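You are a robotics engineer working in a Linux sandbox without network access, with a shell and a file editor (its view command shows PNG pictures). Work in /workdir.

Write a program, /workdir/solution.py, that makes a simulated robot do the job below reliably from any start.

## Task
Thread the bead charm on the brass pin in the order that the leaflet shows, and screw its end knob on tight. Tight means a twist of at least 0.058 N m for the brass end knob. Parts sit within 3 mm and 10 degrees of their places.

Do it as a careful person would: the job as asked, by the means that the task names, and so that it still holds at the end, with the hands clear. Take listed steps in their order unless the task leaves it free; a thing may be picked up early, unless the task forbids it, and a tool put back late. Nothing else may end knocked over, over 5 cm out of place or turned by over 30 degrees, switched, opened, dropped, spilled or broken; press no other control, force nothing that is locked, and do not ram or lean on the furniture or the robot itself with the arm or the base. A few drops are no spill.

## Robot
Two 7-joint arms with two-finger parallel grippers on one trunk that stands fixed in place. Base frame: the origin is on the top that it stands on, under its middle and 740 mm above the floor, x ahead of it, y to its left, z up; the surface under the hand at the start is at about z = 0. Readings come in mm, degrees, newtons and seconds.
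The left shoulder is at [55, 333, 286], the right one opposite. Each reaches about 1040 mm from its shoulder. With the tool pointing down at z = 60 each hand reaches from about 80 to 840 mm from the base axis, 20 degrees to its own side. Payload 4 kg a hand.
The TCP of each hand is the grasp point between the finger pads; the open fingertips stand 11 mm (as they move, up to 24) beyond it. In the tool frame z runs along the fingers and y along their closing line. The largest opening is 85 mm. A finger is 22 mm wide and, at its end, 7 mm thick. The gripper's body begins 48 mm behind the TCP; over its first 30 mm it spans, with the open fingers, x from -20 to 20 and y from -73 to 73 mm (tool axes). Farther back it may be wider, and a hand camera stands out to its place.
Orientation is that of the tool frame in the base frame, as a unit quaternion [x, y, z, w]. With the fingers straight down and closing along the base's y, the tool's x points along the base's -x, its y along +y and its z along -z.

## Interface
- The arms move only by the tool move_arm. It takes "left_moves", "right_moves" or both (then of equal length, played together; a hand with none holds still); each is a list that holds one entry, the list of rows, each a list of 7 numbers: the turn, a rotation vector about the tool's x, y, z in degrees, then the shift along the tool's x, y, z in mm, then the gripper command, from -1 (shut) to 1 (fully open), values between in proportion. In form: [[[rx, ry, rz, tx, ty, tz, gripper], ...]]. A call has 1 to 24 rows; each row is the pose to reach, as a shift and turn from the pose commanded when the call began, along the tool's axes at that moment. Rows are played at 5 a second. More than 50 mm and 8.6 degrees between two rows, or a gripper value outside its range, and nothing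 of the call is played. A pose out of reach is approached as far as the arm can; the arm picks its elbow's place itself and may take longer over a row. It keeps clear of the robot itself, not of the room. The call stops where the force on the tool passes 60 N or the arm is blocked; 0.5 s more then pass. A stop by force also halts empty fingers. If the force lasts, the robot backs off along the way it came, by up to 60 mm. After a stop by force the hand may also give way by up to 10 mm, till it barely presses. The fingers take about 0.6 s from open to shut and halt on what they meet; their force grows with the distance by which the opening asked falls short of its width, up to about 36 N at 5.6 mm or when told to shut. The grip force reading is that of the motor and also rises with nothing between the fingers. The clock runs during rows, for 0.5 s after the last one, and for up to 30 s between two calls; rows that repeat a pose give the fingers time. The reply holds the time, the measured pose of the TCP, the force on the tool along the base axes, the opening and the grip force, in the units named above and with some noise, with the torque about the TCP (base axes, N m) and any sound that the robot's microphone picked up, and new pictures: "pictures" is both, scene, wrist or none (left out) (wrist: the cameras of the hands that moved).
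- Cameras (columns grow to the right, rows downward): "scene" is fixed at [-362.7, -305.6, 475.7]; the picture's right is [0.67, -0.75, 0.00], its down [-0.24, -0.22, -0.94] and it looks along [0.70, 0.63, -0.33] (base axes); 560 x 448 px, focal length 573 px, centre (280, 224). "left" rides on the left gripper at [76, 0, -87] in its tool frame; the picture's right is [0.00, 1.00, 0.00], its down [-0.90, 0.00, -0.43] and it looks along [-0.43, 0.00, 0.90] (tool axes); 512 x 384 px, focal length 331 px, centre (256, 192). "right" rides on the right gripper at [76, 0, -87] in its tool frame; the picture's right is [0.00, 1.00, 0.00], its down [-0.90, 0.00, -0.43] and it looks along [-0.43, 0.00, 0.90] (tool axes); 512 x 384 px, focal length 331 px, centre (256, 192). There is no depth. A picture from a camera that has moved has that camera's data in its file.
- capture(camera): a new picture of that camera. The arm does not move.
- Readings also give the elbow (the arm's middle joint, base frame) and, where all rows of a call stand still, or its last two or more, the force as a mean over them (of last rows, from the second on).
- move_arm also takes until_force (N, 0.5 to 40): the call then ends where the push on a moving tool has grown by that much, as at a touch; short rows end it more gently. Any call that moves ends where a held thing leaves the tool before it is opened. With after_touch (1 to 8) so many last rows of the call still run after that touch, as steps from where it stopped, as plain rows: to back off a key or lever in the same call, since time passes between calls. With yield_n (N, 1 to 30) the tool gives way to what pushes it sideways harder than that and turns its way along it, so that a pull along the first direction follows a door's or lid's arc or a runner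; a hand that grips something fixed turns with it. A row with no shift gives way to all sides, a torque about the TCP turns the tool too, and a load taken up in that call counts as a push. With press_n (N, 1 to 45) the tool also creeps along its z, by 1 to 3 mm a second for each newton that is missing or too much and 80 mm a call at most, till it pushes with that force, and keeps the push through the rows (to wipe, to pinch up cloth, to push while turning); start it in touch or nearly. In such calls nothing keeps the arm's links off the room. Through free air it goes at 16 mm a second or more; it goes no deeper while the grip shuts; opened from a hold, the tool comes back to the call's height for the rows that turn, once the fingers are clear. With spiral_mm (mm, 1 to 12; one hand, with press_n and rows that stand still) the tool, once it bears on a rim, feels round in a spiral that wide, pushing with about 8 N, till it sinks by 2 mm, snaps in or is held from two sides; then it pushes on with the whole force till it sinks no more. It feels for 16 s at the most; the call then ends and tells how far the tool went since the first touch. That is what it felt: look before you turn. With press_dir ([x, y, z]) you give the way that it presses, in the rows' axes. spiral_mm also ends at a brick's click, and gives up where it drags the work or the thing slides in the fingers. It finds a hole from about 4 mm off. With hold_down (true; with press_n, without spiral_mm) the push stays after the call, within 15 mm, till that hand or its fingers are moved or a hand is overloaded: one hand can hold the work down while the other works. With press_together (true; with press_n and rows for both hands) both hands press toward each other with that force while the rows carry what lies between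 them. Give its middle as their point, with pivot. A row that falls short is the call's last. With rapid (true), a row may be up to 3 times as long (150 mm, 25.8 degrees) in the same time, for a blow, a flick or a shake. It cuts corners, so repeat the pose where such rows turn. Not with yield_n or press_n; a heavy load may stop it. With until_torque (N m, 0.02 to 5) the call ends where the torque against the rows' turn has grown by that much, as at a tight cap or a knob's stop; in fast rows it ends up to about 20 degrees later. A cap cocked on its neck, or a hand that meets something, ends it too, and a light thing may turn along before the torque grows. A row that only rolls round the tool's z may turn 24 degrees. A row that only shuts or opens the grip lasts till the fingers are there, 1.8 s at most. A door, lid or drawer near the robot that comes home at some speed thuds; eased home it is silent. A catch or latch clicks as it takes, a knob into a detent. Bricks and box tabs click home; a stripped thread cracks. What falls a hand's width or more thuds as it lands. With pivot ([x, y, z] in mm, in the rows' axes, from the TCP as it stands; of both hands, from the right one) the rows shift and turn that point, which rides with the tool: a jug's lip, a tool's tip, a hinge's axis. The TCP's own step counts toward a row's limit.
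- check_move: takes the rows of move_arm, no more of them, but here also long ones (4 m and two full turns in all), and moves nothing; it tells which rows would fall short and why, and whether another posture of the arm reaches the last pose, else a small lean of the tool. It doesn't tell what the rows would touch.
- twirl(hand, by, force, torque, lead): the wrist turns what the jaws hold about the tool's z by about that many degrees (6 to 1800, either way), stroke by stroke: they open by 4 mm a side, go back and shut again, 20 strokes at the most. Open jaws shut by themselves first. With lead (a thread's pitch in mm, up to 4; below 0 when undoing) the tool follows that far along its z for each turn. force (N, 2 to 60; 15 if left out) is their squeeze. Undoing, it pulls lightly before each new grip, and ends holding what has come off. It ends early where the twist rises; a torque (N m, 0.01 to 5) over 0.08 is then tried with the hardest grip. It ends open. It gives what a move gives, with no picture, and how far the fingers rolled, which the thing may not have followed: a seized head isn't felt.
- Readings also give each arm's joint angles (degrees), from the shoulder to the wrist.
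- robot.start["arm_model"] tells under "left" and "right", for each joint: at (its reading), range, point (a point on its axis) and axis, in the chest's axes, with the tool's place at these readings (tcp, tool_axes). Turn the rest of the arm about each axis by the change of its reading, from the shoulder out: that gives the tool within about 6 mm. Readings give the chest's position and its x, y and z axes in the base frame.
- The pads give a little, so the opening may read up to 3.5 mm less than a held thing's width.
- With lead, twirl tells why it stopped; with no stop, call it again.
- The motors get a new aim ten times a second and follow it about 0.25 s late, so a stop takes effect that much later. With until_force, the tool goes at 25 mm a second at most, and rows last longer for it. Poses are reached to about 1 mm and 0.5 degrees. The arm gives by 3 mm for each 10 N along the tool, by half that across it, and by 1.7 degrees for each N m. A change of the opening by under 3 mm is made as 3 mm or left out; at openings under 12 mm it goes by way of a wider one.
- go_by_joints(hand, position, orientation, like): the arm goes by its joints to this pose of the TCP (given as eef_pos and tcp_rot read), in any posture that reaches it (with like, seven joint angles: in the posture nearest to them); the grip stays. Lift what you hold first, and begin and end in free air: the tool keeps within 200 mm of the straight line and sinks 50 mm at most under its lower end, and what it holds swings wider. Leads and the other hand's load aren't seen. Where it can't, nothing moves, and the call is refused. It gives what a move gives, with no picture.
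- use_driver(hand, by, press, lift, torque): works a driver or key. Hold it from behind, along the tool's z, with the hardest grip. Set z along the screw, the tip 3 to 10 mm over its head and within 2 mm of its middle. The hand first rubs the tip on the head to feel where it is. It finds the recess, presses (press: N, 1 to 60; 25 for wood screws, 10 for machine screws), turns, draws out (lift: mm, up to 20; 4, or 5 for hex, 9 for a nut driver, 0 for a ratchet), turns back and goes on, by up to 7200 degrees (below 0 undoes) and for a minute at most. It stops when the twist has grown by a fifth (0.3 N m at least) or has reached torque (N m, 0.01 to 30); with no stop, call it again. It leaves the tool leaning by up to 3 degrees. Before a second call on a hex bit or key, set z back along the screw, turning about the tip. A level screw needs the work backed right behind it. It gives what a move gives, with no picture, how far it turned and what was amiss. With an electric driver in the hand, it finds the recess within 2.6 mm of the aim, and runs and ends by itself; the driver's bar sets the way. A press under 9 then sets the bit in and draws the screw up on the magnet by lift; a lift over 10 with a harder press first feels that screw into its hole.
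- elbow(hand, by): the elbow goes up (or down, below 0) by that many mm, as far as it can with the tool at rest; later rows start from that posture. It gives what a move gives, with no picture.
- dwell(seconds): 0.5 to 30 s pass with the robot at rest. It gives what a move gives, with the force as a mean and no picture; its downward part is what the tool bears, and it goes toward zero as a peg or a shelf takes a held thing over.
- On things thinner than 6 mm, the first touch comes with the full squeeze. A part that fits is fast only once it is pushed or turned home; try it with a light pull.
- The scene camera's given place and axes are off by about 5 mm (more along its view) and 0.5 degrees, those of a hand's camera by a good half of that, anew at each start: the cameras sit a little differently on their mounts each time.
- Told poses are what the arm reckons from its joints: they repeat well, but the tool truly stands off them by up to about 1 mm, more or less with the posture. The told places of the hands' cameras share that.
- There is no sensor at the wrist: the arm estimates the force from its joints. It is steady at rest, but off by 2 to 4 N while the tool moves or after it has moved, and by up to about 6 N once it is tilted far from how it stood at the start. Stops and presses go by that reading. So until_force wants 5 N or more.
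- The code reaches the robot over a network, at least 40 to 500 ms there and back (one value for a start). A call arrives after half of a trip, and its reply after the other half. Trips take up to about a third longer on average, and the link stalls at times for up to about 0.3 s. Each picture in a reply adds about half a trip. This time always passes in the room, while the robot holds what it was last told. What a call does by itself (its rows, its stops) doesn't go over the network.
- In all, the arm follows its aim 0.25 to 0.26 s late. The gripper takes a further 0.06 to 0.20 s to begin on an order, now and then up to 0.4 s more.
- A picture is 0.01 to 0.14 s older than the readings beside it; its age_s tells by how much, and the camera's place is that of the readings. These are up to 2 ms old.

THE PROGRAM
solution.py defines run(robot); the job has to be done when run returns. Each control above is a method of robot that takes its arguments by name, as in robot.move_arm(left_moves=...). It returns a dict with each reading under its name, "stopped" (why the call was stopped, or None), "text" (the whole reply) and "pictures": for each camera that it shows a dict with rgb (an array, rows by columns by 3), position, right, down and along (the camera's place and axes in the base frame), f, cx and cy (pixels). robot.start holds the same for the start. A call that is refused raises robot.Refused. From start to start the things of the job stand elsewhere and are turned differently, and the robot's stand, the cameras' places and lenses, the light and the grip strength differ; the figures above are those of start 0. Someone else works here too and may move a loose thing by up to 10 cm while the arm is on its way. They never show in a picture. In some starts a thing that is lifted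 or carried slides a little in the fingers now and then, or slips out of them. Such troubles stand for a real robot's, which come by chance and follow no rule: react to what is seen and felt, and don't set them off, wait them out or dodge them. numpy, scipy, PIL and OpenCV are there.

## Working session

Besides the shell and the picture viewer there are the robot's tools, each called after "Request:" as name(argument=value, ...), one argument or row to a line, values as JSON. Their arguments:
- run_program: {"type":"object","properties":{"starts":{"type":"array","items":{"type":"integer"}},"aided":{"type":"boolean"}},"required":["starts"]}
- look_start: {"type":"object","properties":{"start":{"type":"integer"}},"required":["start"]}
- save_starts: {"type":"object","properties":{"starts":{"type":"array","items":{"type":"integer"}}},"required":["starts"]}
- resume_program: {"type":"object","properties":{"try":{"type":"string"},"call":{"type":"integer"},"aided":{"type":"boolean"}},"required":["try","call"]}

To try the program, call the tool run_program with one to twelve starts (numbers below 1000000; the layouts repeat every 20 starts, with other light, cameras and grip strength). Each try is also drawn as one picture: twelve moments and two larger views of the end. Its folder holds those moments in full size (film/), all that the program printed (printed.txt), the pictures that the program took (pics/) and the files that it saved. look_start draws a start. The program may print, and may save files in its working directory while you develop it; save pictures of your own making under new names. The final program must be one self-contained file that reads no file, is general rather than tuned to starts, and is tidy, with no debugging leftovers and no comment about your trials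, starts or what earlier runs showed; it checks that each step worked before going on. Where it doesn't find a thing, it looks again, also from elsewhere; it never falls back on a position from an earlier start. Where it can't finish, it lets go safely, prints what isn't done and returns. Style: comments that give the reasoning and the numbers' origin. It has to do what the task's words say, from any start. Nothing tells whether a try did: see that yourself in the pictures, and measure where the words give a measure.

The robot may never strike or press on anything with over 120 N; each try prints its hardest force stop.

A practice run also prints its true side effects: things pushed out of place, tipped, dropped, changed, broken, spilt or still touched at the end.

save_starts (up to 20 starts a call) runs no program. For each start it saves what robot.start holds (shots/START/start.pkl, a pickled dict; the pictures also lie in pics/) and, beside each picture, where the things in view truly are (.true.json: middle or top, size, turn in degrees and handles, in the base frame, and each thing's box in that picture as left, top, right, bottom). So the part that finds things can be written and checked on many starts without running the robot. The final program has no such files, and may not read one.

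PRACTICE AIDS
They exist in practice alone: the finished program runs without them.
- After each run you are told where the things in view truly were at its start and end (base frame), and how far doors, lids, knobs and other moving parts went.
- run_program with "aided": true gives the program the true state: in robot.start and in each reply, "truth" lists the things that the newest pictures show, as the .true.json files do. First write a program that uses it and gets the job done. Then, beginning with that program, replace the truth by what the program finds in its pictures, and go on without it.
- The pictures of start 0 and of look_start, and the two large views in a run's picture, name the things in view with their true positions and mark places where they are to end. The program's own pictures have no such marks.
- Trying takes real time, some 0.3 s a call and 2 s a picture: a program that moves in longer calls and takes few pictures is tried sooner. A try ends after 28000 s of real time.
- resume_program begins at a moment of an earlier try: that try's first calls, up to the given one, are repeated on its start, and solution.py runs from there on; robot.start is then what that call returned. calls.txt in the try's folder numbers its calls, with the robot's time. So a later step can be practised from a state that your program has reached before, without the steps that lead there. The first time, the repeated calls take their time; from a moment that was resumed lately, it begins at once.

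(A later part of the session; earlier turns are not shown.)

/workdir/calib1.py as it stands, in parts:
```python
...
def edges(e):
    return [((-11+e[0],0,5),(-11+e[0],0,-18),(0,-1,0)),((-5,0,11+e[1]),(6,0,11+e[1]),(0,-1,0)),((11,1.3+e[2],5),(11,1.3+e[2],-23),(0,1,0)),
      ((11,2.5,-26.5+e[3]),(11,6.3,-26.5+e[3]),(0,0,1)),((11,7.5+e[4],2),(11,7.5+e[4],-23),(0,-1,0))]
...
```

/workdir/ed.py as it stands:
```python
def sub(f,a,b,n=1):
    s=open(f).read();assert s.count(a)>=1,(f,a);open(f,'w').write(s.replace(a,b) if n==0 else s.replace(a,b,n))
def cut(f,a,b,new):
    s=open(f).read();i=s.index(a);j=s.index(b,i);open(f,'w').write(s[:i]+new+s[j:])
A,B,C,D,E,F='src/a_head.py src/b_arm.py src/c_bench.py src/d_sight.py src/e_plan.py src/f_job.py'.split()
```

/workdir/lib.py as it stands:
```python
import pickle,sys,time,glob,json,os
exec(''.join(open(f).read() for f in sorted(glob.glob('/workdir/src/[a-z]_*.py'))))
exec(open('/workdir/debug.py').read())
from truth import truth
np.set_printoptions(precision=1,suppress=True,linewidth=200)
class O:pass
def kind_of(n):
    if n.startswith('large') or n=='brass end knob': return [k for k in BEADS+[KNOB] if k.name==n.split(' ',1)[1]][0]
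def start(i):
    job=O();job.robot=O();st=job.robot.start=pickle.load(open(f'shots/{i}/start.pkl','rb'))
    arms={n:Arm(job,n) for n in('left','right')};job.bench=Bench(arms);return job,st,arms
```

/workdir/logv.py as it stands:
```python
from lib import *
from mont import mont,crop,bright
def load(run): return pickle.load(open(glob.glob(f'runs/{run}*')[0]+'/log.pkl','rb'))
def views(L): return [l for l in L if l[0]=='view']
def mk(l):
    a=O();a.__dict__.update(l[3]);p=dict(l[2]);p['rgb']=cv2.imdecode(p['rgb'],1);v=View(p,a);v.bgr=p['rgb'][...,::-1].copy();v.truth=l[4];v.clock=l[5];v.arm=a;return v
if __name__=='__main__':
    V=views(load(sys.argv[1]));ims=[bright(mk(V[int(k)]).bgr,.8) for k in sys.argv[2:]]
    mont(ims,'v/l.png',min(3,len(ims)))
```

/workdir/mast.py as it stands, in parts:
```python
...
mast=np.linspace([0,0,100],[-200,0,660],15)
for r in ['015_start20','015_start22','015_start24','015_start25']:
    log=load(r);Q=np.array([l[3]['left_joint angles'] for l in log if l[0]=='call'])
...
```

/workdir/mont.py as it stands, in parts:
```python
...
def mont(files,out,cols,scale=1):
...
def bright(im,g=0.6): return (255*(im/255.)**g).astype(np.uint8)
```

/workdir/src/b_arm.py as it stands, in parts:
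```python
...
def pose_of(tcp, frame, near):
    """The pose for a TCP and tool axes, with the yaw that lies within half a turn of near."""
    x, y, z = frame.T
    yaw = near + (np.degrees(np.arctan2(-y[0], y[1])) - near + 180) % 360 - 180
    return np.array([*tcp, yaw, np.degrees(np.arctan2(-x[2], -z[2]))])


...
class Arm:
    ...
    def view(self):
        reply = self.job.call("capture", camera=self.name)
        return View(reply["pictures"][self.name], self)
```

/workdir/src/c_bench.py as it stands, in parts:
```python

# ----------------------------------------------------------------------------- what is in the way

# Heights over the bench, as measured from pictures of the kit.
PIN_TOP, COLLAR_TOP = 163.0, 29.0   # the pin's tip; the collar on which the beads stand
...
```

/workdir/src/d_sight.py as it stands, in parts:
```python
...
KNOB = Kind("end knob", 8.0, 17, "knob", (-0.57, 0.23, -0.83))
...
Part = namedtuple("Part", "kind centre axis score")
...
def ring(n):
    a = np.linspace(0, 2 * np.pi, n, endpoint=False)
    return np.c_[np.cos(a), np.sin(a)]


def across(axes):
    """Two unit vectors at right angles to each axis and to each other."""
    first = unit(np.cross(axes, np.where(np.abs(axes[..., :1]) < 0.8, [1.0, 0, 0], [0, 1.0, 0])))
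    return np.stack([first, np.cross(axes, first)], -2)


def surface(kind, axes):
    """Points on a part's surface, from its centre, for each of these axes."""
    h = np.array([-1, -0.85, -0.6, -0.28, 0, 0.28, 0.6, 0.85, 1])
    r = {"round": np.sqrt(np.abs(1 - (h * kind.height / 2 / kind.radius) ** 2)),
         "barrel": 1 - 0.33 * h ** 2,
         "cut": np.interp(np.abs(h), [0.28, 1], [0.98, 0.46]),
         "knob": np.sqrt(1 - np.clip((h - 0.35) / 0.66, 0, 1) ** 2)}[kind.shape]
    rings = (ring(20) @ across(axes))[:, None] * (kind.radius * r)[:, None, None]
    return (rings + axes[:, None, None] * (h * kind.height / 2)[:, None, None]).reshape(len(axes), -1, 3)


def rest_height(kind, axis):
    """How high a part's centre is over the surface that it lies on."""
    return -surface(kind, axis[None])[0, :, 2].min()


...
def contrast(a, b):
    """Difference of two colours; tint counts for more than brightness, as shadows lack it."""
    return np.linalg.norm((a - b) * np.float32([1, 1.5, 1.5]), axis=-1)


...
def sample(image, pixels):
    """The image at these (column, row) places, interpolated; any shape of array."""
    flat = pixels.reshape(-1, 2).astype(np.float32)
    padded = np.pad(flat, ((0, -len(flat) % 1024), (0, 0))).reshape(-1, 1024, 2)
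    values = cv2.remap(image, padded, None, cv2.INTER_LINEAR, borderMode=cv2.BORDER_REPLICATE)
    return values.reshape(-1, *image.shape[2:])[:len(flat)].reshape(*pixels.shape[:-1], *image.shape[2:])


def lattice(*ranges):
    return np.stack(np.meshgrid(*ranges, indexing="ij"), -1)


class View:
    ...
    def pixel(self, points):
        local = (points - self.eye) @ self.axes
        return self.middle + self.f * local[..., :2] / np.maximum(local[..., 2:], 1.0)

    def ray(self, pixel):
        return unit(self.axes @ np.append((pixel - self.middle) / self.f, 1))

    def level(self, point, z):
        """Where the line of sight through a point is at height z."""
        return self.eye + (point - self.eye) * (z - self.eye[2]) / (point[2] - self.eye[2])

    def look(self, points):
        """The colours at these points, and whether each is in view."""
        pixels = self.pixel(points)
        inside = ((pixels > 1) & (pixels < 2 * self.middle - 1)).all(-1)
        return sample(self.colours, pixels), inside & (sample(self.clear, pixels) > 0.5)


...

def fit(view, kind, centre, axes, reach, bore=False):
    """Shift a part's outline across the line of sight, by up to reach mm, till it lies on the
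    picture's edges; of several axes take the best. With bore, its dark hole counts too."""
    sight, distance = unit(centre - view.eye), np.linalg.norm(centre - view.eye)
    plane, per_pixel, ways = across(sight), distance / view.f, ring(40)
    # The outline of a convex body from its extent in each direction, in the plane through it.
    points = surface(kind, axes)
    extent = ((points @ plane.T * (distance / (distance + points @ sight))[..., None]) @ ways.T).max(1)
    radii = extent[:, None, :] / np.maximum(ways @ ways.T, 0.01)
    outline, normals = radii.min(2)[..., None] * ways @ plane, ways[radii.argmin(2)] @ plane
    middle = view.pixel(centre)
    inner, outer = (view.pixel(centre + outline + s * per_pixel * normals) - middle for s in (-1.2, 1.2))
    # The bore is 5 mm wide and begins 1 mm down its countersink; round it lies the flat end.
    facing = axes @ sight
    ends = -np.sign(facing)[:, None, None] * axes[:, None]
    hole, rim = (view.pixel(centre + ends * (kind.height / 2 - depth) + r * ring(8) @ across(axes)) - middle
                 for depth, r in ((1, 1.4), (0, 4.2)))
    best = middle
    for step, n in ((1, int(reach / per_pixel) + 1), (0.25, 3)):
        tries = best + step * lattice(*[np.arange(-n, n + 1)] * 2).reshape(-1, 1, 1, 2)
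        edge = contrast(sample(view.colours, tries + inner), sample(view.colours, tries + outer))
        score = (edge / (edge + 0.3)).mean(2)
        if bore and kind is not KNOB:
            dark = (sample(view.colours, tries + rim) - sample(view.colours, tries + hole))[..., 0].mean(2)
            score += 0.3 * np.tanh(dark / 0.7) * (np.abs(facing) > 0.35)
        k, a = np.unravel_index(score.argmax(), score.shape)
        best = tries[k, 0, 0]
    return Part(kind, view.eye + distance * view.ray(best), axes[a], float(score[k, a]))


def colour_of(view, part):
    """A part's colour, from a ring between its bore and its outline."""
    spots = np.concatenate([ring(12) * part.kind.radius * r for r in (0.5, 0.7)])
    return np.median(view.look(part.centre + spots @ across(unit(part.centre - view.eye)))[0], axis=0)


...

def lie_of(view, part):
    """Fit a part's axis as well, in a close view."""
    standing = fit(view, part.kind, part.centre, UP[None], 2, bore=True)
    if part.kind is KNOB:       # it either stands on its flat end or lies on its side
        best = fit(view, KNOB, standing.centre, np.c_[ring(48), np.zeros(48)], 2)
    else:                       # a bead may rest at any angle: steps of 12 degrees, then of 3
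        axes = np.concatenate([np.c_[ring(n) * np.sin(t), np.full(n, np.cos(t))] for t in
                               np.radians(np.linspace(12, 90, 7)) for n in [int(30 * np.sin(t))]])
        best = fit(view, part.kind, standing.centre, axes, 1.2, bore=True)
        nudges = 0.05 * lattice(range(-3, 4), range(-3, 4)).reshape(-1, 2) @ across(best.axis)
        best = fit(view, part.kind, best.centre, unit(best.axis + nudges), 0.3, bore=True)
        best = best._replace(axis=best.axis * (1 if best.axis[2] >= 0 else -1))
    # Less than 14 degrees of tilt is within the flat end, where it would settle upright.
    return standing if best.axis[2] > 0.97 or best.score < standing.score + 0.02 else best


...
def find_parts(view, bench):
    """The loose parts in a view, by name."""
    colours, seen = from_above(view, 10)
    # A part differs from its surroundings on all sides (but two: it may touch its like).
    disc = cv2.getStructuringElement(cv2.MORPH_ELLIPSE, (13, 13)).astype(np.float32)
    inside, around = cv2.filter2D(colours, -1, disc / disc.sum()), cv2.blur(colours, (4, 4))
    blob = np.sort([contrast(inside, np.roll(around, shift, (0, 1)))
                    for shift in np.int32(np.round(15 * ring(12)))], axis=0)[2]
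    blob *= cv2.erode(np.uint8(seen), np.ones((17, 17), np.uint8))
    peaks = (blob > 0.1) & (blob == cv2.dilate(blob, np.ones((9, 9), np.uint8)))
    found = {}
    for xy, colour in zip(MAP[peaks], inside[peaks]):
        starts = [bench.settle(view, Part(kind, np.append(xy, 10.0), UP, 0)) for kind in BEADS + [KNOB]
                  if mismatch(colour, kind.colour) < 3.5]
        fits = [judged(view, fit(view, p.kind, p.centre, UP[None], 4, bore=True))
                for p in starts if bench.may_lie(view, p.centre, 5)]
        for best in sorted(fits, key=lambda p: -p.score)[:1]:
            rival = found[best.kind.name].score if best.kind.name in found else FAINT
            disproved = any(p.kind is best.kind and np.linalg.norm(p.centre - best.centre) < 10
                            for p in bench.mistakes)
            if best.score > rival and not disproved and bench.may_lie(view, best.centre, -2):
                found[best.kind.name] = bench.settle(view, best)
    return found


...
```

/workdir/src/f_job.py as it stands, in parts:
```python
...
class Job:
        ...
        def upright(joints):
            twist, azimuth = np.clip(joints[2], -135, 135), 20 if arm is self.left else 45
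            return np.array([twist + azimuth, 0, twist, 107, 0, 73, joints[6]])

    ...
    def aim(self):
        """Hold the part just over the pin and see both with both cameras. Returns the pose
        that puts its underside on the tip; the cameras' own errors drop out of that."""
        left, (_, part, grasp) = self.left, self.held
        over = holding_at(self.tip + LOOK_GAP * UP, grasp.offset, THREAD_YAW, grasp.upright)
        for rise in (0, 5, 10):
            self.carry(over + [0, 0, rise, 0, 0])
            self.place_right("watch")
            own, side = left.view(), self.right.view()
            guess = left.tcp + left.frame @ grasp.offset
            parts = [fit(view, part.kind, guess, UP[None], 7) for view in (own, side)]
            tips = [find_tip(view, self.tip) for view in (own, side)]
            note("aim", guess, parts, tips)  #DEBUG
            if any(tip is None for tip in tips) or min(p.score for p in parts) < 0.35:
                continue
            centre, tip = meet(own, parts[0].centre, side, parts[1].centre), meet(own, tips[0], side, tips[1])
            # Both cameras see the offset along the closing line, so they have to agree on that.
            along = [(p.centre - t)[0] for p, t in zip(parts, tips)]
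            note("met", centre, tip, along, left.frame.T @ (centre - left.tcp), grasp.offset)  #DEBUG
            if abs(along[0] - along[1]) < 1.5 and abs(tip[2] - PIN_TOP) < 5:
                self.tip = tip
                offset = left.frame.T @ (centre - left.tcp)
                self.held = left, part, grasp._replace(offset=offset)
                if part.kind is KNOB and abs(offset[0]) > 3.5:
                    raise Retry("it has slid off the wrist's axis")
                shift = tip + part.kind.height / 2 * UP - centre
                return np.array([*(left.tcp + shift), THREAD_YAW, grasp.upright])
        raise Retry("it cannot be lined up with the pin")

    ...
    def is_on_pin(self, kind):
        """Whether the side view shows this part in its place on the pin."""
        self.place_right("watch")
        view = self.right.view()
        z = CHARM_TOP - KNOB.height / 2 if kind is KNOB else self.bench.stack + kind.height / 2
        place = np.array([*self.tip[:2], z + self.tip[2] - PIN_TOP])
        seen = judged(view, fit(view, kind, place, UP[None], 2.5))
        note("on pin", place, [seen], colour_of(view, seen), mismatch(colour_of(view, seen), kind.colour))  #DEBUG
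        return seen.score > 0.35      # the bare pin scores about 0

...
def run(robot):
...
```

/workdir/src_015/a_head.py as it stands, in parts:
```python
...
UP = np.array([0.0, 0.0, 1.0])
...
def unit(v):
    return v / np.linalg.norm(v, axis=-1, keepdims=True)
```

```bash
cd /workdir && cut -c1-240 runs/018_start20/notes.txt | grep -v "view [0-9]* right" | head -190
```

```text
[550] SWING off [ 13.   0.  -7. 107.  -0.  73. -82.] [25.9, -0.4, 6.1, 107.5, -0.2, 73.0, -81.7]
[552] SWING off [ -1.   0. -20. 107.  -0.  73. -45.] [25.6, -0.8, 5.7, 107.7, -0.1, 73.0, -45.0]
[555] SWING off [-14.   0. -34. 107.   0.  73.  -8.] [25.7, -0.9, 5.2, 107.9, 0.2, 73.1, -8.7]
[560] #11 view 0 left
[565] #13 view 1 left
[569] #15 view 2 left
[574] #17 view 3 left
[574] survey [322. 186.] 445.00 [519.00 0.05] [ 0.09 -0.16  0.03] 2 0 [<quartz [277.   74.7  21. ]  s=0.83> <amethyst [381.8 344.9  19. ]  s=1.04> <glass [277.4 292.9  20.5]  s=1.06>]
[574] cost 0.66 0.96 141 21
[574] cost 0.76 1.05 138 20
[606] #20 view 4 left
[611] #22 view 5 left
[615] #24 view 6 left
[630] #26 view 7 left
[630] search [<end [ 271.3 -133.1    8.5]  s=0.71>] 2 0
[630] grasp left <[ 271.3 -133.1   26.    90.     0. ] off [ 0.   0.  17.5] up 0 True>
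[639] #28 view 8 left
[639] close [<end [ 271.9 -131.8    9.1]  s=0.55>] 0.84
[639]       truth [([272.0, -132.0, 9.0], 153)]
[649] #33 move_arm: heard: thud | stopped in row 4 (left hand): the held thing left the tool; the commanded pose is now the measured one [271.8, -131.5, 205.0] 0.0
[649] RETRY end knob the left arm did not get through: stopped in row 4 (left hand): the held thing left the tool; the commanded pose is now the measured one
[659] #38 view 9 left
[663] #40 view 10 left
[666] SWING off [ 13.   0.  -7. 107.   0.  73. -43.] [21.4, -0.3, 1.5, 107.3, -0.1, 72.9, -43.0]
[669] SWING off [-14.   0. -34. 107.   0.  73.  -8.] [21.6, -0.9, 1.0, 107.9, 0.2, 72.9, -8.4]
[676] #45 view 11 left
[676] search [<end [509.  153.6   8.5]  s=0.75>] 2 0
[676] grasp left <[508.3 153.6  27.5   0.  -10. ] off [-4.   0.  18.6] up -10 False>
[693] #47 view 12 left
[693] close [<end [509.6 155.9   8.7]  s=0.69>] 0.40
[693]       truth [([507.0, 155.0, 8.0], 92)]
[701] release [211.3  -84.    28.54   0.   -10.  ]
[714] grasp left <[212.9 -84.3  26.    0.    0. ] off [ 0.   0.  17.5] up 0 True>
[718] #59 view 13 left
[718] close [<end [213.2 -83.2   8.7]  s=0.65>] 0.64
[718]       truth [([211.0, -83.0, 8.0], 90)]
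[741] #69 view 14 left
[741] aim [321.62 185.87 191.7 ] [<end [321.7 186.  191.6]  s=0.65> <end [320.  185.8 191.8]  s=0.59>] [[324.75 184.16 164.04] [318.53 185.48 162.31]]
[741] met [320.86 186.02 191.69] [321.75 183.4  163.2 ] [-3.02 1.48] [ 0.14 -0.76 17.51] [ 0.   0.  17.5]
[741]       truth [([322.0, 188.0, 192.0], 89)]
[743] #72 view 16 left
[743] aim [323.02 185.87 195.9 ] [<end [323.  186.1 195.7]  s=0.61> <end [321.6 185.7 195.6]  s=0.58>] [[320.7  182.86 164.74] [318.53 185.39 162.08]]
[743] met [322.3  185.91 195.54] [319.75 182.03 163.46] [2.31 3.06] [ 0.03 -0.73 17.86] [ 0.   0.  17.5]
[743]       truth [([323.0, 188.0, 196.0], 89)]
[747] #75 move_arm: stopped in row 5 (left hand): the force on the tool changed by as much as was asked; the commanded pose now li [320.7, 182.0, 188.5] 17.6
[747] fed [320.45 181.91 189.81 270.     0.  ] [320.7  182.   188.5  269.84   0.32] 1.31
[748] #77 view 18 left
[748] aim [318.97 182.14 191.05] [<end [320.2 181.3 191.6]  s=0.63> <end [319.6 182.2 191.2]  s=0.57>] [[320.5  181.92 163.52] [318.5  182.02 163.69]]
[748] met [319.94 181.22 191.46] [319.51 181.94 163.72] [-0.34 1.13] [-0.88  0.24 17.44] [ 0.03 -0.73 17.86]
[748]       truth [([320.0, 184.0, 192.0], 89)]
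[753] #81 move_arm: stopped in row 5 (left hand): the force on the tool changed by as much as was asked; the commanded pose now li [319.7, 182.7, 188.3] 17.6
[753] fed [319.27 182.72 189.66 270.     0.  ] [319.7  182.7  188.3  270.49   0.32] 1.36
[754] #83 view 20 left
[754] aim [318.96 182.74 192.06] [<end [319.3 183.  191.9]  s=0.62> <end [317.2 182.5 191.8]  s=0.57>] [[320.75 182.27 163.53] [318.76 181.88 163.72]]
[754] met [318.29 182.7  191.68] [319.74 182.21 163.58] [-1.41 -1.52] [-0.93 -0.44 17.81] [-0.88  0.24 17.44]
[754]       truth [([319.0, 186.0, 192.0], 90)]
[760] #88 move_arm: stopped in row 6 (left hand): the force on the tool changed by as much as was asked; the commanded pose now li [321.1, 183.4, 188.3] 17.6
[760] fed [320.16 183.01 189.9  270.     0.  ] [321.1  183.4  188.3  269.84   0.16] 1.60
[769] #89 twirl: heard: thud | fingers rolled: 176.0 [320.9, 182.6, 188.2] 26.4
[777] #92 twirl: fingers rolled: 0.0 | stopped: the jaws are shut, and hold nothing [320.9, 183.6, 187.9] 0.0
[777] RETRY end knob it has left the pin
[786] #97 view 22 left
[788] SWING off [  23.    0.    3.  107.    0.   73. -131.] [30.1, -0.3, 9.8, 107.3, 0.2, 72.8, -131.5]
[791] SWING off [ 15.  -0.  -5. 107.   0.  73. -90.] [29.5, -0.4, 9.3, 107.5, 0.2, 73.0, -90.5]
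[794] SWING off [  1.  -0. -19. 107.   0.  73. -49.] [29.2, -0.7, 8.7, 107.7, 0.4, 73.0, -49.4]
[797] SWING off [-14.   0. -34. 107.   0.  73.  -8.] [29.0, -1.1, 8.5, 108.1, 0.1, 72.9, -8.6]
[803] #105 view 23 left
[808] #107 view 24 left
[808] search [<end [336.9 108.5   8.5]  s=0.76>] 2 0
[808] grasp left <[336.9 108.9  28.   90.   15. ] off [ 5.4  0.  18.7] up 15 False>
[824] #109 view 25 left
[824] close [<end [337.  110.1   9.7] [ 0.13 -0.99  0.  ] s=0.56>] 0.35
[824]       truth [([338.0, 109.0, 8.0], 90)]
[824] grasp left <[337.8 105.4  27.9  97.5  35. ] off [ 6.5  0.  19.8] up -55 False>
[832] #111 view 26 left
[832] close [<end [335.4 113.1  10.5] [-0.99 -0.13  0.  ] s=0.58>] 0.20
[832]       truth [([338.0, 109.0, 8.0], 90)]
[832] grasp left <[332.  109.3  27.4  67.5  40. ] off [ 6.5  0.  19.8] up -50 False>
[840] #113 view 27 left
[840] close [<end [338.7 113.2   6. ] [-0.79  0.61  0.  ] s=0.47>] 0.42
[840]       truth [([338.0, 109.0, 8.0], 90)]
[851] #116 view 28 left
[856] SWING off [ 33.  -0.  13. 107.  -0.  73. -84.] [55.4, -0.7, 35.6, 107.5, 0.3, 73.1, -84.4]
[860] SWING off [ 10.  -0. -10. 107.  -0.  73. -46.] [54.8, -1.3, 34.3, 108.1, 0.9, 73.1, -46.8]
[864] SWING off [-14.   0. -34. 107.   0.  73.  -8.] [29.8, -1.1, 9.4, 108.0, 0.2, 73.2, -8.6]
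[870] #124 view 29 left
[874] #126 view 30 left
[874] search [<end [337.8 106.6   8.5]  s=0.76>] 2 0
[874] grasp left <[337.8 107.   28.   90.   15. ] off [ 5.4  0.  18.7] up 15 False>
[892] #128 view 31 left
[892] close [<end [336.9 109.7  10.8] [ 0.13 -0.99  0.  ] s=0.55>] 0.70
[892]       truth [([338.0, 109.0, 8.0], 90)]
[892] grasp left <[337.7 105.9  27.9  97.5  35. ] off [ 6.5  0.  19.8] up -55 False>
[899] #130 view 32 left
[899] close [<end [335.4 113.6  10.6] [-0.99 -0.13  0.  ] s=0.58>] 0.27
[899]       truth [([338.0, 109.0, 8.0], 90)]
[899] grasp left <[332.  109.9  27.4  67.5  40. ] off [ 6.5  0.  19.8] up -50 False>
[907] #132 view 33 left
[907] close [<end [338.6 113.6   5.6] [-0.79  0.61  0.  ] s=0.47>] 0.40
[907]       truth [([338.0, 109.0, 8.0], 90)]
[907] RETRY end knob it does not stay in view
[922] #137 view 34 left
[927] SWING off [ 35.   0.  15. 107.  -0.  73. -84.] [57.6, -0.4, 37.7, 107.5, 0.4, 73.1, -84.1]
[930] SWING off [ 10.   0. -10. 107.  -0.  73. -46.] [56.8, -1.3, 36.5, 108.1, 0.7, 73.1, -46.7]
[934] SWING off [-14.   0. -34. 107.   0.  73.  -8.] [33.1, -1.2, 12.5, 108.2, 0.4, 73.0, -8.9]
[940] #145 view 35 left
[945] #147 view 36 left
[945] search [<end [338.2 106.3   8.5]  s=0.74>] 2 0
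[945] grasp left <[338.2 106.7  28.   90.   15. ] off [ 5.4  0.  18.7] up 15 False>
[961] #149 view 37 left
[961] close [<end [336.9 109.7  11.1] [ 0.13 -0.99  0.  ] s=0.57>] 0.27
[961]       truth [([338.0, 109.0, 8.0], 90)]
[961] grasp left <[337.7 106.2  27.9  97.5  35. ] off [ 6.5  0.  19.8] up -55 False>
[968] #151 view 38 left
[968] close [<end [335.3 113.7  10.2] [-0.99 -0.13  0.  ] s=0.56>] 0.11
[968]       truth [([338.0, 109.0, 8.0], 90)]
[968] grasp left <[332.  109.5  27.4  67.5  40. ] off [ 6.5  0.  19.8] up -50 False>
[976] #153 view 39 left
[976] close [<end [339.  113.3   6. ] [-0.79  0.61  0.  ] s=0.47>] 0.48
[976]       truth [([338.0, 109.0, 8.0], 90)]
[988] #156 view 40 left
[990] SWING off [  35.    0.   15.  107.    0.   73. -129.] [40.4, -0.3, 20.4, 107.4, 0.2, 72.8, -128.5]
[993] SWING off [ 22.  -0.   2. 107.   0.  73. -88.] [39.6, -0.6, 19.7, 107.7, 0.3, 72.9, -88.6]
[996] SWING off [  4.  -0. -16. 107.   0.  73. -48.] [39.2, -1.0, 18.9, 108.0, 0.5, 72.9, -48.6]
[999] SWING off [-14.   0. -34. 107.   0.  73.  -8.] [38.9, -1.3, 18.3, 108.2, 0.4, 73.1, -8.5]
[1006] #164 view 41 left
[1010] #166 view 42 left
[1010] search [<end [338.2 106.6   8.5]  s=0.76>] 2 0
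[1010] grasp left <[338.2 107.1  28.   90.   15. ] off [ 5.4  0.  18.7] up 15 False>
[1028] #168 view 43 left
[1028] close [<end [337.1 109.8  10.8] [ 0.13 -0.99  0.  ] s=0.55>] 0.56
[1028]       truth [([338.0, 109.0, 8.0], 90)]
[1028] grasp left <[338.2 104.3  27.4  97.5  40. ] off [ 6.5  0.  19.8] up -50 False>
[1036] #170 view 44 left
[1036] close [<end [335.4 114.   11.5] [-1.  0.  0.] s=0.53>] 0.49
[1036]       truth [([338.0, 109.0, 8.0], 90)]
[1036] grasp left <[330.8 112.7  27.4  60.   40. ] off [ 6.5  0.  19.8] up -50 False>
[1044] #172 view 45 left
[1044] close [<end [339.7 113.6   4.8] [-0.92  0.38  0.  ] s=0.49>] 0.57
[1044]       truth [([338.0, 109.0, 8.0], 90)]
[1044] RETRY end knob it does not stay in view
[1058] #177 view 46 left
[1061] SWING off [  36.    0.   16.  107.    0.   73. -128.] [41.0, -0.1, 21.3, 107.1, -0.1, 73.1, -127.9]
[1064] SWING off [ 23.  -0.   3. 107.  -0.  73. -88.] [40.1, -0.5, 20.3, 107.5, 0.1, 73.1, -88.0]
[1067] SWING off [  4.  -0. -16. 107.  -0.  73. -48.] [39.6, -1.0, 19.4, 108.0, 0.4, 73.0, -48.2]
[1070] SWING off [-14.   0. -34. 107.   0.  73.  -8.] [8.4, -0.5, -11.8, 107.5, -0.2, 73.2, -8.2]
[1074] #184 view 47 left
[1079] #186 view 48 left
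[1079] search [<end [337.5 106.    8.5]  s=0.76>] 2 0
[1079] grasp left <[337.5 106.4  28.   90.   15. ] off [ 5.4  0.  18.7] up 15 False>
[1097] #188 view 49 left
[1097] close [<end [336.8 109.7  11.3] [ 0.13 -0.99  0.  ] s=0.57>] 0.21
[1097]       truth [([338.0, 109.0, 8.0], 90)]
[1097] grasp left <[337.6 106.3  27.9  97.5  35. ] off [ 6.5  0.  19.8] up -55 False>
[1104] #190 view 50 left
[1104] close [<end [335.4 113.8  10.2] [-0.99 -0.13  0.  ] s=0.56>] 0.27
[1104]       truth [([338.0, 109.0, 8.0], 90)]
[1104] grasp left <[332.1 109.5  27.4  67.5  40. ] off [ 6.5  0.  19.8] up -50 False>
[1113] #192 view 51 left
[1113] close [<end [338.5 113.3   5.6] [-0.92  0.38  0.  ] s=0.47>] 0.51
[1113]       truth [([338.0, 109.0, 8.0], 90)]
[1124] #195 view 52 left
[1130] SWING off [ 33.  -0.  13. 107.   0.  73. -85.] [55.3, -0.6, 35.3, 107.6, 0.3, 73.0, -84.7]
[1132] SWING off [ 10.  -0. -10. 107.   0.  73. -46.] [54.7, -1.4, 34.0, 108.2, 1.0, 73.1, -47.2]
[1136] SWING off [-14.   0. -34. 107.   0.  73.  -8.] [32.5, -1.1, 11.9, 108.1, 0.3, 73.2, -8.7]
[1143] #203 view 53 left
[1147] #205 view 54 left
[1147] search [<end [337.5 106.7   8.5]  s=0.75>] 2 0
[1147] grasp left <[337.5 107.1  28.   90.   15. ] off [ 5.4  0.  18.7] up 15 False>
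[1162] #207 view 55 left
[1162] close [<end [337. 110.  11.] [-0. -1.  0.] s=0.56>] 0.35
[1162]       truth [([338.0, 109.0, 8.0], 90)]
[1162] grasp left <[336.9 108.   28.2  90.   30. ] off [ 6.4  0.  19.7] up -60 False>
[1170] #209 view 56 left
[1170] close [<end [336.5 112.9   8.6] [-1.  0.  0.] s=0.59>] 0.60
[1170]       truth [([338.0, 109.0, 8.0], 90)]
[1178] release [226.7  -71.67  25.55  40.   -50.  ]
[1192] grasp left <[212.1 -84.9  26.   40.    0. ] off [ 0.   0.  17.5] up 0 True>
[1198] #222 view 57 left
[1198] close [<end [207.6 -77.1   9.5] [ 0.79 -0.61  0.  ] s=0.59>] 0.46
[1198]       truth [([207.0, -78.0, 9.0], 153)]
[1198] grasp left <[210.2 -78.2  28.4 142.5  25. ] off [ 6.3  0.  19.6] up -65 False>
[1208] #225 view 58 left
[1208] close [<end [204.8 -78.8   9.3]  s=0.55>] 0.87
[1208]       truth [([207.0, -78.0, 9.0], 153)]
[1208] grasp left <[204.2 -78.3  26.  140.    0. ] off [ 0.   0.  17.5] up 0 True>
[1214] #227 view 59 left
[1214] close [<end [205.1 -79.4   7.8]  s=0.59>] 0.52
[1214]       truth [([207.0, -78.0, 9.0], 153)]
[1233] #236 view 60 left
```

View /workdir/runs/018_start20/film.png

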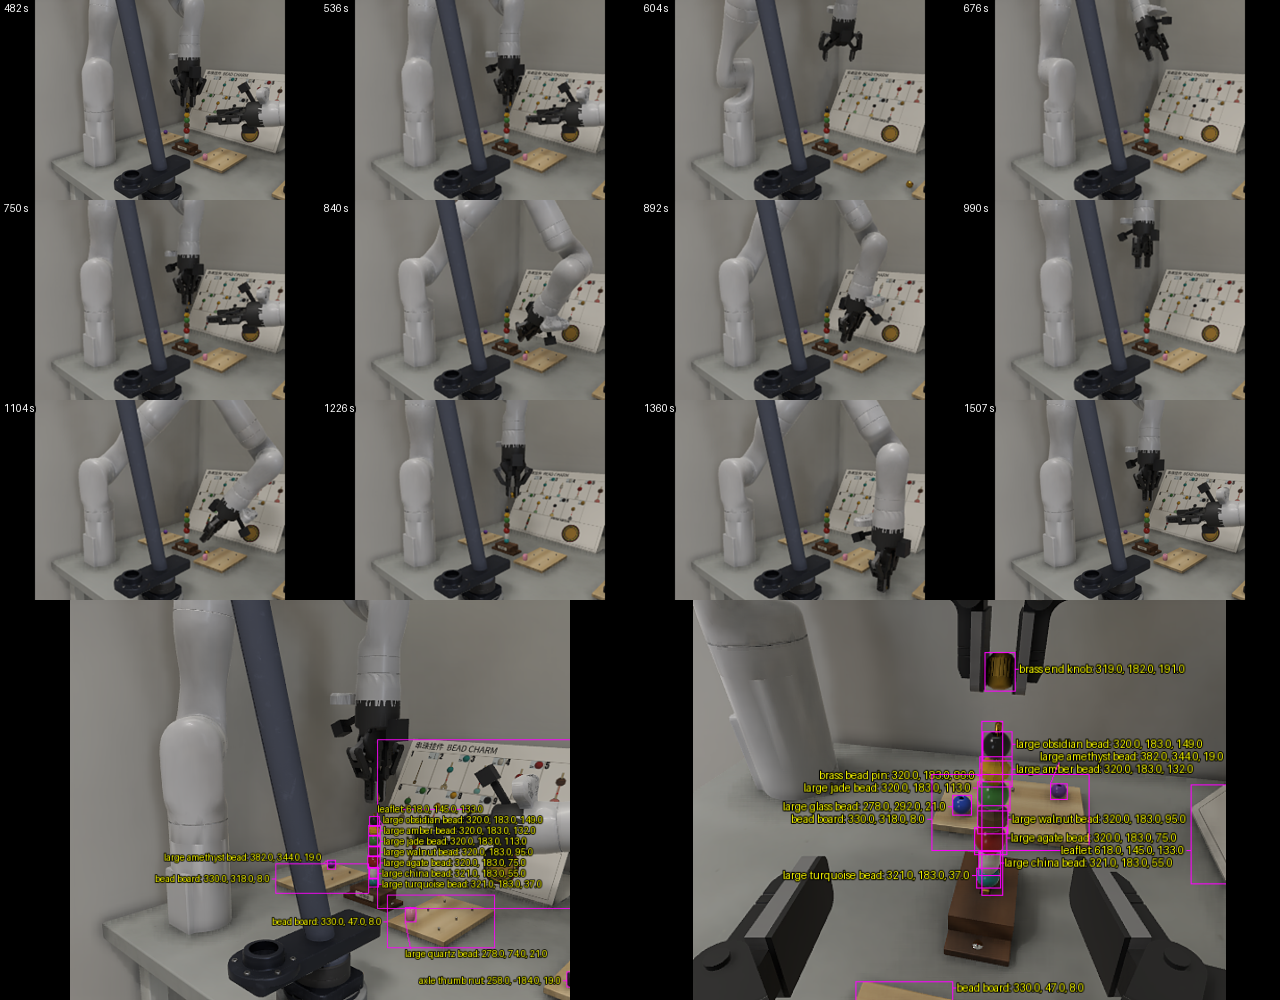

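```bash
cd /workdir && cat mont.py && cat > kv.py <<'E'
from logv import *
def knobviews(run,kind='end knob'):
    out=[];log=load(run);last=None;n=-1
    for l in log:
        if l[0]=='view':last=l;n+=1
        if l[0]=='note' and l[1]=='close' and '<'+kind.split()[0] in l[2]:
            v=mk(last);t=[t for t in v.truth if t['name'].endswith(kind)]
            if t:out.append((f'{run[:3]}:{n}',v,t[0]))
    return out
if __name__=='__main__':
    K=knobviews('015_start20')+knobviews('015_start25')[:1]+knobviews('018');ims=[];seen=set()
    for name,v,t in K:
        key=(tuple(t['centre']),round(pose_of(v.tcp,v.frame,0)[3]/20))
        if key in seen:continue
        seen.add(key);print(name,t)
        c=v.pixel(np.array(t['centre']));M=np.array([[4,0,128-4*c[0]],[0,4,128-4*c[1]]])
        im=bright(cv2.warpAffine(v.bgr,M,(256,256),flags=cv2.INTER_CUBIC),.8);cv2.putText(im,f"{name} t{t.get('tilt')}",(3,14),0,.5,(0,0,255),1);ims.append(im)
    mont(ims,'v/l.png',5)
E
python3 kv.py
```

```text
import sys, cv2, numpy as np
def mont(files,out,cols,scale=1):
    ims=[cv2.imread(f) if isinstance(f,str) else f for f in files]
    h=max(i.shape[0] for i in ims); w=max(i.shape[1] for i in ims)
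    rows=(len(ims)+cols-1)//cols
    M=np.zeros((rows*h,cols*w,3),np.uint8)
    for k,i in enumerate(ims):
        M[k//cols*h:k//cols*h+i.shape[0],k%cols*w:k%cols*w+i.shape[1]]=i
    if scale!=1: M=cv2.resize(M,None,fx=scale,fy=scale,interpolation=cv2.INTER_CUBIC if scale>1 else cv2.INTER_AREA)
    cv2.imwrite(out,M)
if __name__=='__main__':
    mont(sys.argv[4:],sys.argv[1],int(sys.argv[2]),float(sys.argv[3]))
def crop(f,x,y,r=40,s=6):
    im=cv2.imread(f) if isinstance(f,str) else f
    im=cv2.copyMakeBorder(im,r,r,r,r,cv2.BORDER_CONSTANT)
    x=int(round(x));y=int(round(y))
    return cv2.resize(im[y:y+2*r,x:x+2*r],None,fx=s,fy=s,interpolation=cv2.INTER_CUBIC)
def bright(im,g=0.6): return (255*(im/255.)**g).astype(np.uint8)
015:34 {'name': 'brass end knob', 'centre': [472.0, 113.0, 8.0], 'size': [16.0, 16.0, 17.0], 'yaw': 148.0, 'tilt': 0, 'foot_top_z': [0.0, 17.0]}
015:32 {'name': 'brass end knob', 'centre': [324.0, 427.0, 16.0], 'size': [16.0, 16.0, 17.0], 'yaw': 4.0, 'tilt': 0, 'foot_top_z': [8.0, 25.0]}
018:8 {'name': 'brass end knob', 'centre': [272.0, -132.0, 9.0], 'size': [16.0, 16.0, 17.0], 'yaw': -165.0, 'tilt': 153, 'foot_top_z': [-4.0, 21.0]}
018:12 {'name': 'brass end knob', 'centre': [507.0, 155.0, 8.0], 'size': [16.0, 16.0, 17.0], 'yaw': -114.0, 'tilt': 92, 'foot_top_z': [-4.0, 20.0]}
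018:13 {'name': 'brass end knob', 'centre': [211.0, -83.0, 8.0], 'size': [16.0, 16.0, 17.0], 'yaw': -109.0, 'tilt': 90, 'foot_top_z': [-3.0, 19.0]}
018:25 {'name': 'brass end knob', 'centre': [338.0, 109.0, 8.0], 'size': [16.0, 16.0, 17.0], 'yaw': -84.0, 'tilt': 90, 'foot_top_z': [-1.0, 17.0]}
018:26 {'name': 'brass end knob', 'centre': [338.0, 109.0, 8.0], 'size': [16.0, 16.0, 17.0], 'yaw': -84.0, 'tilt': 90, 'foot_top_z': [-1.0, 17.0]}
018:27 {'name': 'brass end knob', 'centre': [338.0, 109.0, 8.0], 'size': [16.0, 16.0, 17.0], 'yaw': -84.0, 'tilt': 90, 'foot_top_z': [-1.0, 17.0]}
018:57 {'name': 'brass end knob', 'centre': [207.0, -78.0, 9.0], 'size': [16.0, 16.0, 17.0], 'yaw': 136.0, 'tilt': 153, 'foot_top_z': [-3.0, 21.0]}
018:58 {'name': 'brass end knob', 'centre': [207.0, -78.0, 9.0], 'size': [16.0, 16.0, 17.0], 'yaw': 136.0, 'tilt': 153, 'foot_top_z': [-3.0, 21.0]}
018:66 {'name': 'brass end knob', 'centre': [212.0, -82.0, 9.0], 'size': [16.0, 16.0, 17.0], 'yaw': -99.0, 'tilt': 153, 'foot_top_z': [-3.0, 21.0]}
018:73 {'name': 'brass end knob', 'centre': [212.0, -83.0, 9.0], 'size': [16.0, 16.0, 17.0], 'yaw': -101.0, 'tilt': 153, 'foot_top_z': [-3.0, 21.0]}
018:80 {'name': 'brass end knob', 'centre': [212.0, -91.0, 9.0], 'size': [16.0, 16.0, 17.0], 'yaw': -103.0, 'tilt': 153, 'foot_top_z': [-3.0, 21.0]}
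018:94 {'name': 'brass end knob', 'centre': [213.0, -83.0, 9.0], 'size': [16.0, 16.0, 17.0], 'yaw': -103.0, 'tilt': 153, 'foot_top_z': [-3.0, 21.0]}
```

View /workdir/v/l.png

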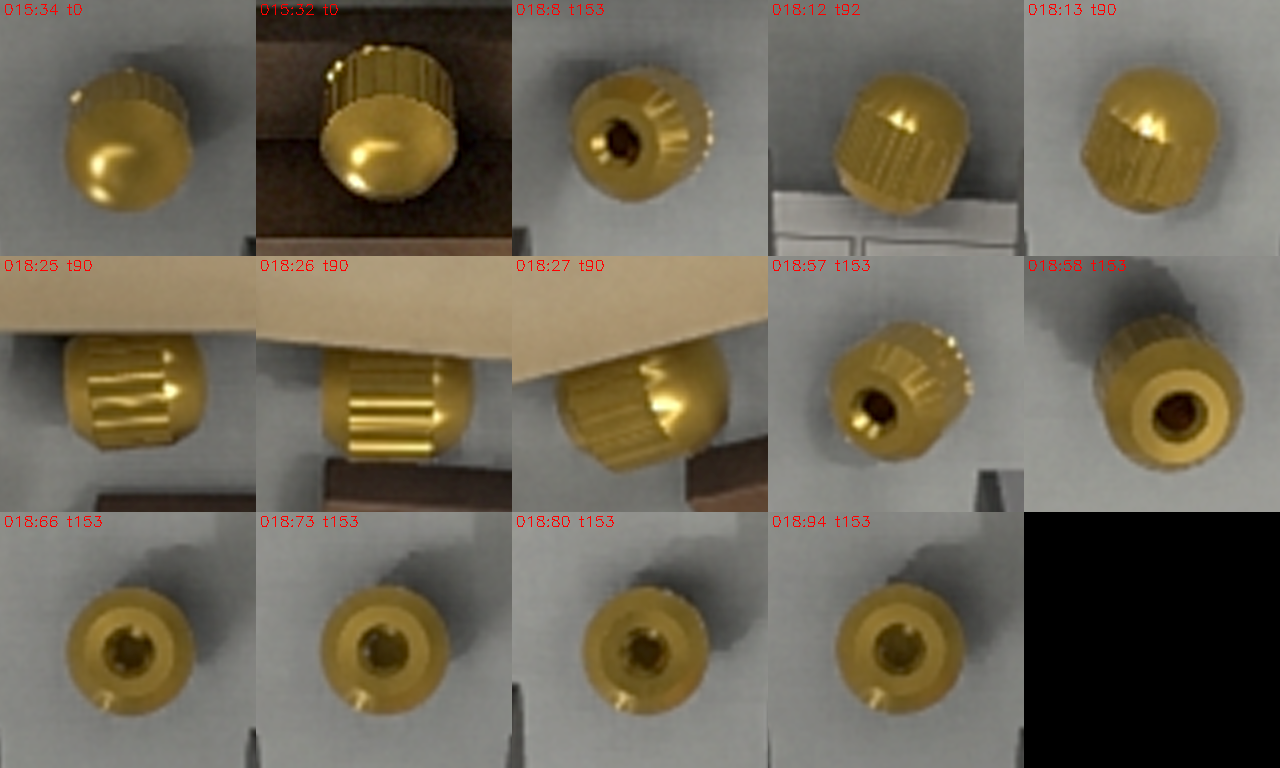

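```bash
cd /workdir && grep -h "fed" runs/01[035]*/notes.txt runs/01[12]*/notes.txt 2>/dev/null | awk '{print $NF}' | tr '\n' ' '; python3 - <<'E'
from ed import *
cut(D,"def surface(","def rest_height(",'''def surface(kind, axes):
    """Points on a part's surface, from its centre, for each of these axes."""
    h = np.array([-1, -0.85, -0.7, -0.28, 0, 0.28, 0.4, 0.7, 0.85, 0.95, 1])
    r = {"round": np.sqrt(np.abs(1 - (h * kind.height / 2 / kind.radius) ** 2)),
         "barrel": 1 - 0.33 * h ** 2,
         "cut": np.interp(np.abs(h), [0.28, 1], [0.98, 0.46]),
         # A chamfered foot, a fluted band and a dome.
         "knob": np.interp(h, [-1, -0.7, 0.4, 0.7, 0.85, 0.95, 1], [0.64, 0.98, 0.99, 0.82, 0.62, 0.38, 0.1])}
    rings = (ring(20) @ across(axes))[:, None] * (kind.radius * r[kind.shape])[:, None, None]
    return (rings + axes[:, None, None] * (h * kind.height / 2)[:, None, None]).reshape(len(axes), -1, 3)


''')
cut(D,"def fit(view","def colour_of(",'''def hole_marks(view, kind, centre, axes):
    """For each axis, pixels in the bore and on the flat end round it, and whether they show.
    The bore is 4 to 5 mm wide and begins 1 mm down its countersink; the knob's is in its foot."""
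    facing = axes @ unit(view.eye - centre)
    sign = -np.ones(len(axes)) if kind is KNOB else np.sign(facing)
    hole, rim = (view.pixel(centre + (sign[:, None] * axes)[:, None] * (kind.height / 2 - depth)
                            + r * ring(8) @ across(axes)) for depth, r in ((1, 1.4), (0, 4.2)))
    return hole, rim, sign * facing > 0.35


def fluting(view, centres, axes):
    """How well the knob's band shows its flutes: there the light changes round it, not along it."""
    normals = (ring(36) @ across(axes))[:, None]
    points = centres[:, None, None] + KNOB.radius * normals + axes[:, None, None] * np.arange(-5, 3.0)[:, None, None]
    round_, along = (np.abs(view.look(points + d)[0] - view.look(points - d)[0])[..., 0]
                     for d in (0.5 * np.cross(axes[:, None, None], normals), 0.5 * axes[:, None, None]))
    shown = (normals * unit(view.eye - centres)[:, None, None]).sum(-1) > 0.35
    return (shown * (round_ - along) / (round_ + along + 0.05)).mean((1, 2))


def fit_each(view, kind, centre, axes, reach, marks):
    """Shift a part's outline across the line of sight, by up to reach mm, till it lies on the
    picture's edges. Returns a centre and a score for each axis; with marks, holes and flutes count."""
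    sight, distance = unit(centre - view.eye), np.linalg.norm(centre - view.eye)
    plane, per_pixel, ways = across(sight), distance / view.f, ring(40)
    # The outline of a convex body from its extent in each direction, in the plane through it.
    points = surface(kind, axes)
    extent = ((points @ plane.T * (distance / (distance + points @ sight))[..., None]) @ ways.T).max(1)
    radii = extent[:, None, :] / np.maximum(ways @ ways.T, 0.01)
    outline, normals = radii.min(2)[..., None] * ways @ plane, ways[radii.argmin(2)] @ plane
    inner, outer = (view.pixel(centre + outline + s * per_pixel * normals) for s in (-1.2, 1.2))
    hole, rim, shown = hole_marks(view, kind, centre, axes)
    shifts = np.zeros((len(axes), 1, 2))
    for step, n in ((1, int(reach / per_pixel) + 1), (0.25, 3)):
        tries = shifts + step * lattice(*[np.arange(-n, n + 1)] * 2).reshape(-1, 1, 1, 2)
        edge = contrast(sample(view.colours, tries + inner), sample(view.colours, tries + outer))
        score = (edge / (edge + 0.3)).mean(2)
        if marks:
            dark = np.median((sample(view.colours, tries + rim) - sample(view.colours, tries + hole))[..., 0], 2)
            score += 0.3 * np.tanh(dark / 0.7) * shown
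        shifts = tries[score.argmax(0), range(len(axes))]
    centres = view.eye + distance * view.rays(view.pixel(centre) + shifts[:, 0])
    return centres, score.max(0) + (FL * fluting(view, centres, axes) if marks and kind is KNOB else 0)
FL = 1.0

def fit(view, kind, centre, axis, reach, marks=False):
    centres, scores = fit_each(view, kind, centre, axis[None], reach, marks)
    return Part(kind, centres[0], axis, float(scores[0]))


''')
cut(D,"    def ray(self","    def level(",'''    def rays(self, pixels):
        return unit(np.c_[(pixels - self.middle) / self.f, np.ones(len(pixels))] @ self.axes.T)

''')
cut(D,"def lie_of(","\n\n# ------",'''def lie_of(kind, looks):
    """A part with the axis that best fits all these close looks, each (view, rough centre)."""
    def best_of(axes):
        fits = [fit_each(view, kind, centre, axes, 1.5, True) for view, centre in looks]
        scores = np.mean([score for _, score in fits], axis=0)
        k = scores.argmax()
        return Part(kind, fits[-1][0][k], axes[k], float(scores[k]))

    # After a fall a part may rest at any angle: steps of 12 degrees, then of 3. A bead's ends are alike.
    tilts = np.radians(np.arange(6, 180 if kind is KNOB else 91, 12))
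    best = best_of(np.concatenate([np.c_[ring(n) * np.sin(t), np.full(n, np.cos(t))]
                                   for t in tilts for n in [int(30 * np.sin(t))]]))
    best = best_of(unit(best.axis + 0.05 * lattice(range(-3, 4), range(-3, 4)).reshape(-1, 2) @ across(best.axis)))
    if kind is not KNOB and best.axis[2] < 0:
        best = best._replace(axis=-best.axis)
    # Less than 14 degrees of tilt is within the flat end, where it would settle upright.
    standing = best_of(UP[None])
    return standing if best.axis[2] > 0.97 or best.score < standing.score + 0.02 else best
''')
sub(D,"fit(view, p.kind, p.centre, UP[None], 4, bore=True)","fit(view, p.kind, p.centre, UP, 4, p.kind is not KNOB)")
sub(F,"fit(view, part.kind, guess, UP[None], 7)","fit(view, part.kind, guess, UP, 7)")
sub(F,"fit(view, kind, place, UP[None], 2.5)","fit(view, kind, place, UP, 2.5)")
E
cat > kt.py <<'E'
from kv import *
import lib
K=knobviews('015_start20')+knobviews('015_start25')[:2]+knobviews('018');seen=set()
for name,v,t in K:
    key=(tuple(t['centre']),round(pose_of(v.tcp,v.frame,0)[3]/20))
    if key in seen:continue
    seen.add(key);c=np.array(t['centre']);t0=time.time()
    p=fit(v,KNOB,c+[2,-2,0],UP,7);b=lie_of(KNOB,[(v,p.centre)])
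    s=[fit(v,KNOB,b.centre,a,1.5,True).score for a in (UP,-b.axis)]
    print(name,t['tilt'],'->',round(np.degrees(np.arccos(b.axis[2]))),round(np.degrees(np.arctan2(b.axis[1],b.axis[0]))),f'{b.score:.2f} up {s[0]:.2f} rev {s[1]:.2f} fl {fluting(v,b.centre[None],b.axis[None])[0]:.2f}',v.level(b.centre,c[2])-c,f'{time.time()-t0:.1f}')
E
python3 kt.py
```

```text
12.59 11.90 12.05 12.73 12.70 12.35 12.32 2.70 12.16 12.04 12.41 11.18 12.33 11.61 12.24 12.22 12.51 12.57 12.49 11.96 12.19 015:34 0 -> 172 91 0.84 up 0.75 rev 0.72 fl 0.04 [-0.1 -1.3  0. ] 0.2
015:32 0 -> 178 93 0.98 up 0.87 rev 0.86 fl 0.08 [0.7 1.3 0. ] 0.3
015:33 0 -> 175 91 0.95 up 0.84 rev 0.81 fl 0.03 [0.8 1.3 0. ] 0.3
018:8 153 -> 151 146 0.98 up 0.60 rev 0.70 fl 0.02 [-0.4  0.3  0. ] 0.2
018:12 92 -> 130 147 0.80 up 0.71 rev 0.69 fl 0.02 [1.6 1.2 0. ] 0.2
018:13 90 -> 98 -18 0.82 up 0.68 rev 0.76 fl 0.08 [ 2.3 -0.5  0. ] 0.2
018:25 90 -> 107 31 0.84 up 0.52 rev 0.64 fl 0.13 [-0.6 -0.5  0. ] 0.3
018:26 90 -> 114 147 0.76 up 0.47 rev 0.58 fl 0.16 [-1.1  8.   0. ] 0.3
018:27 90 -> 99 27 0.82 up 0.40 rev 0.55 fl 0.09 [0.8 0.7 0. ] 0.3
018:57 153 -> 156 106 1.02 up 0.64 rev 0.74 fl 0.02 [-0.1  1.   0. ] 0.2
018:58 153 -> 154 112 1.01 up 0.63 rev 0.74 fl 0.05 [-1.3 -0.8  0. ] 0.3
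018:66 153 -> 156 -88 1.02 up 0.63 rev 0.74 fl 0.00 [ 0.3 -1.3  0. ] 0.2
018:73 153 -> 153 -85 1.01 up 0.63 rev 0.74 fl 0.00 [ 0.3 -1.3  0. ] 0.2
018:80 153 -> 153 -92 1.01 up 0.64 rev 0.74 fl 0.00 [ 0.7 -1.2  0. ] 0.2
018:94 153 -> 156 -88 1.01 up 0.63 rev 0.74 fl 0.00 [ 0.6 -1.   0. ] 0.2
```

```bash
cd /workdir && python3 - <<'E'
from ed import *
sub(D,"""            dark = np.median((sample(view.colours, tries + rim) - sample(view.colours, tries + hole))[..., 0], 2)
""","""            # A glint must not pass for a light rim, so the rim counts by its second darkest pixel.
            dark = (np.sort(sample(view.colours, tries + rim)[..., 0], 2)[..., 1]
                    - sample(view.colours, tries + hole)[..., 0].mean(2))
""")
E
python3 kt.py
```

```text
015:34 0 -> 0 0 0.75 up 0.75 rev 0.69 fl 0.05 [-0.1 -2.3  0. ] 0.2
015:32 0 -> 0 0 0.87 up 0.87 rev 0.80 fl 0.10 [0.6 0.  0. ] 0.3
015:33 0 -> 0 0 0.85 up 0.85 rev 0.76 fl 0.07 [0.7 0.  0. ] 0.3
018:8 153 -> 151 146 0.97 up 0.61 rev 0.70 fl 0.02 [-0.6  0.3  0. ] 0.2
018:12 92 -> 90 -21 0.77 up 0.71 rev 0.75 fl 0.06 [2.9 0.7 0. ] 0.2
018:13 90 -> 99 -15 0.80 up 0.68 rev 0.76 fl 0.08 [ 2.3 -0.3  0. ] 0.2
018:25 90 -> 99 177 0.80 up 0.52 rev 0.76 fl 0.21 [-1.2 -0.   0. ] 0.3
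018:26 90 -> 90 -174 0.76 up 0.47 rev 0.71 fl 0.21 [-3.2  7.7  0. ] 0.3
018:27 90 -> 96 24 0.71 up 0.40 rev 0.56 fl 0.10 [0.2 0.8 0. ] 0.3
018:57 153 -> 156 106 1.01 up 0.64 rev 0.74 fl 0.02 [-0.   0.9  0. ] 0.2
018:58 153 -> 154 112 1.01 up 0.63 rev 0.74 fl 0.05 [-1.3 -0.8  0. ] 0.3
018:66 153 -> 156 -88 1.02 up 0.63 rev 0.74 fl 0.00 [ 0.3 -1.3  0. ] 0.2
018:73 153 -> 156 -85 1.00 up 0.63 rev 0.74 fl 0.00 [ 0.2 -1.   0. ] 0.2
018:80 153 -> 153 -88 1.01 up 0.64 rev 0.74 fl 0.00 [ 0.8 -1.2  0. ] 0.2
018:94 153 -> 156 -88 1.00 up 0.63 rev 0.74 fl 0.00 [ 0.6 -1.   0. ] 0.2
```

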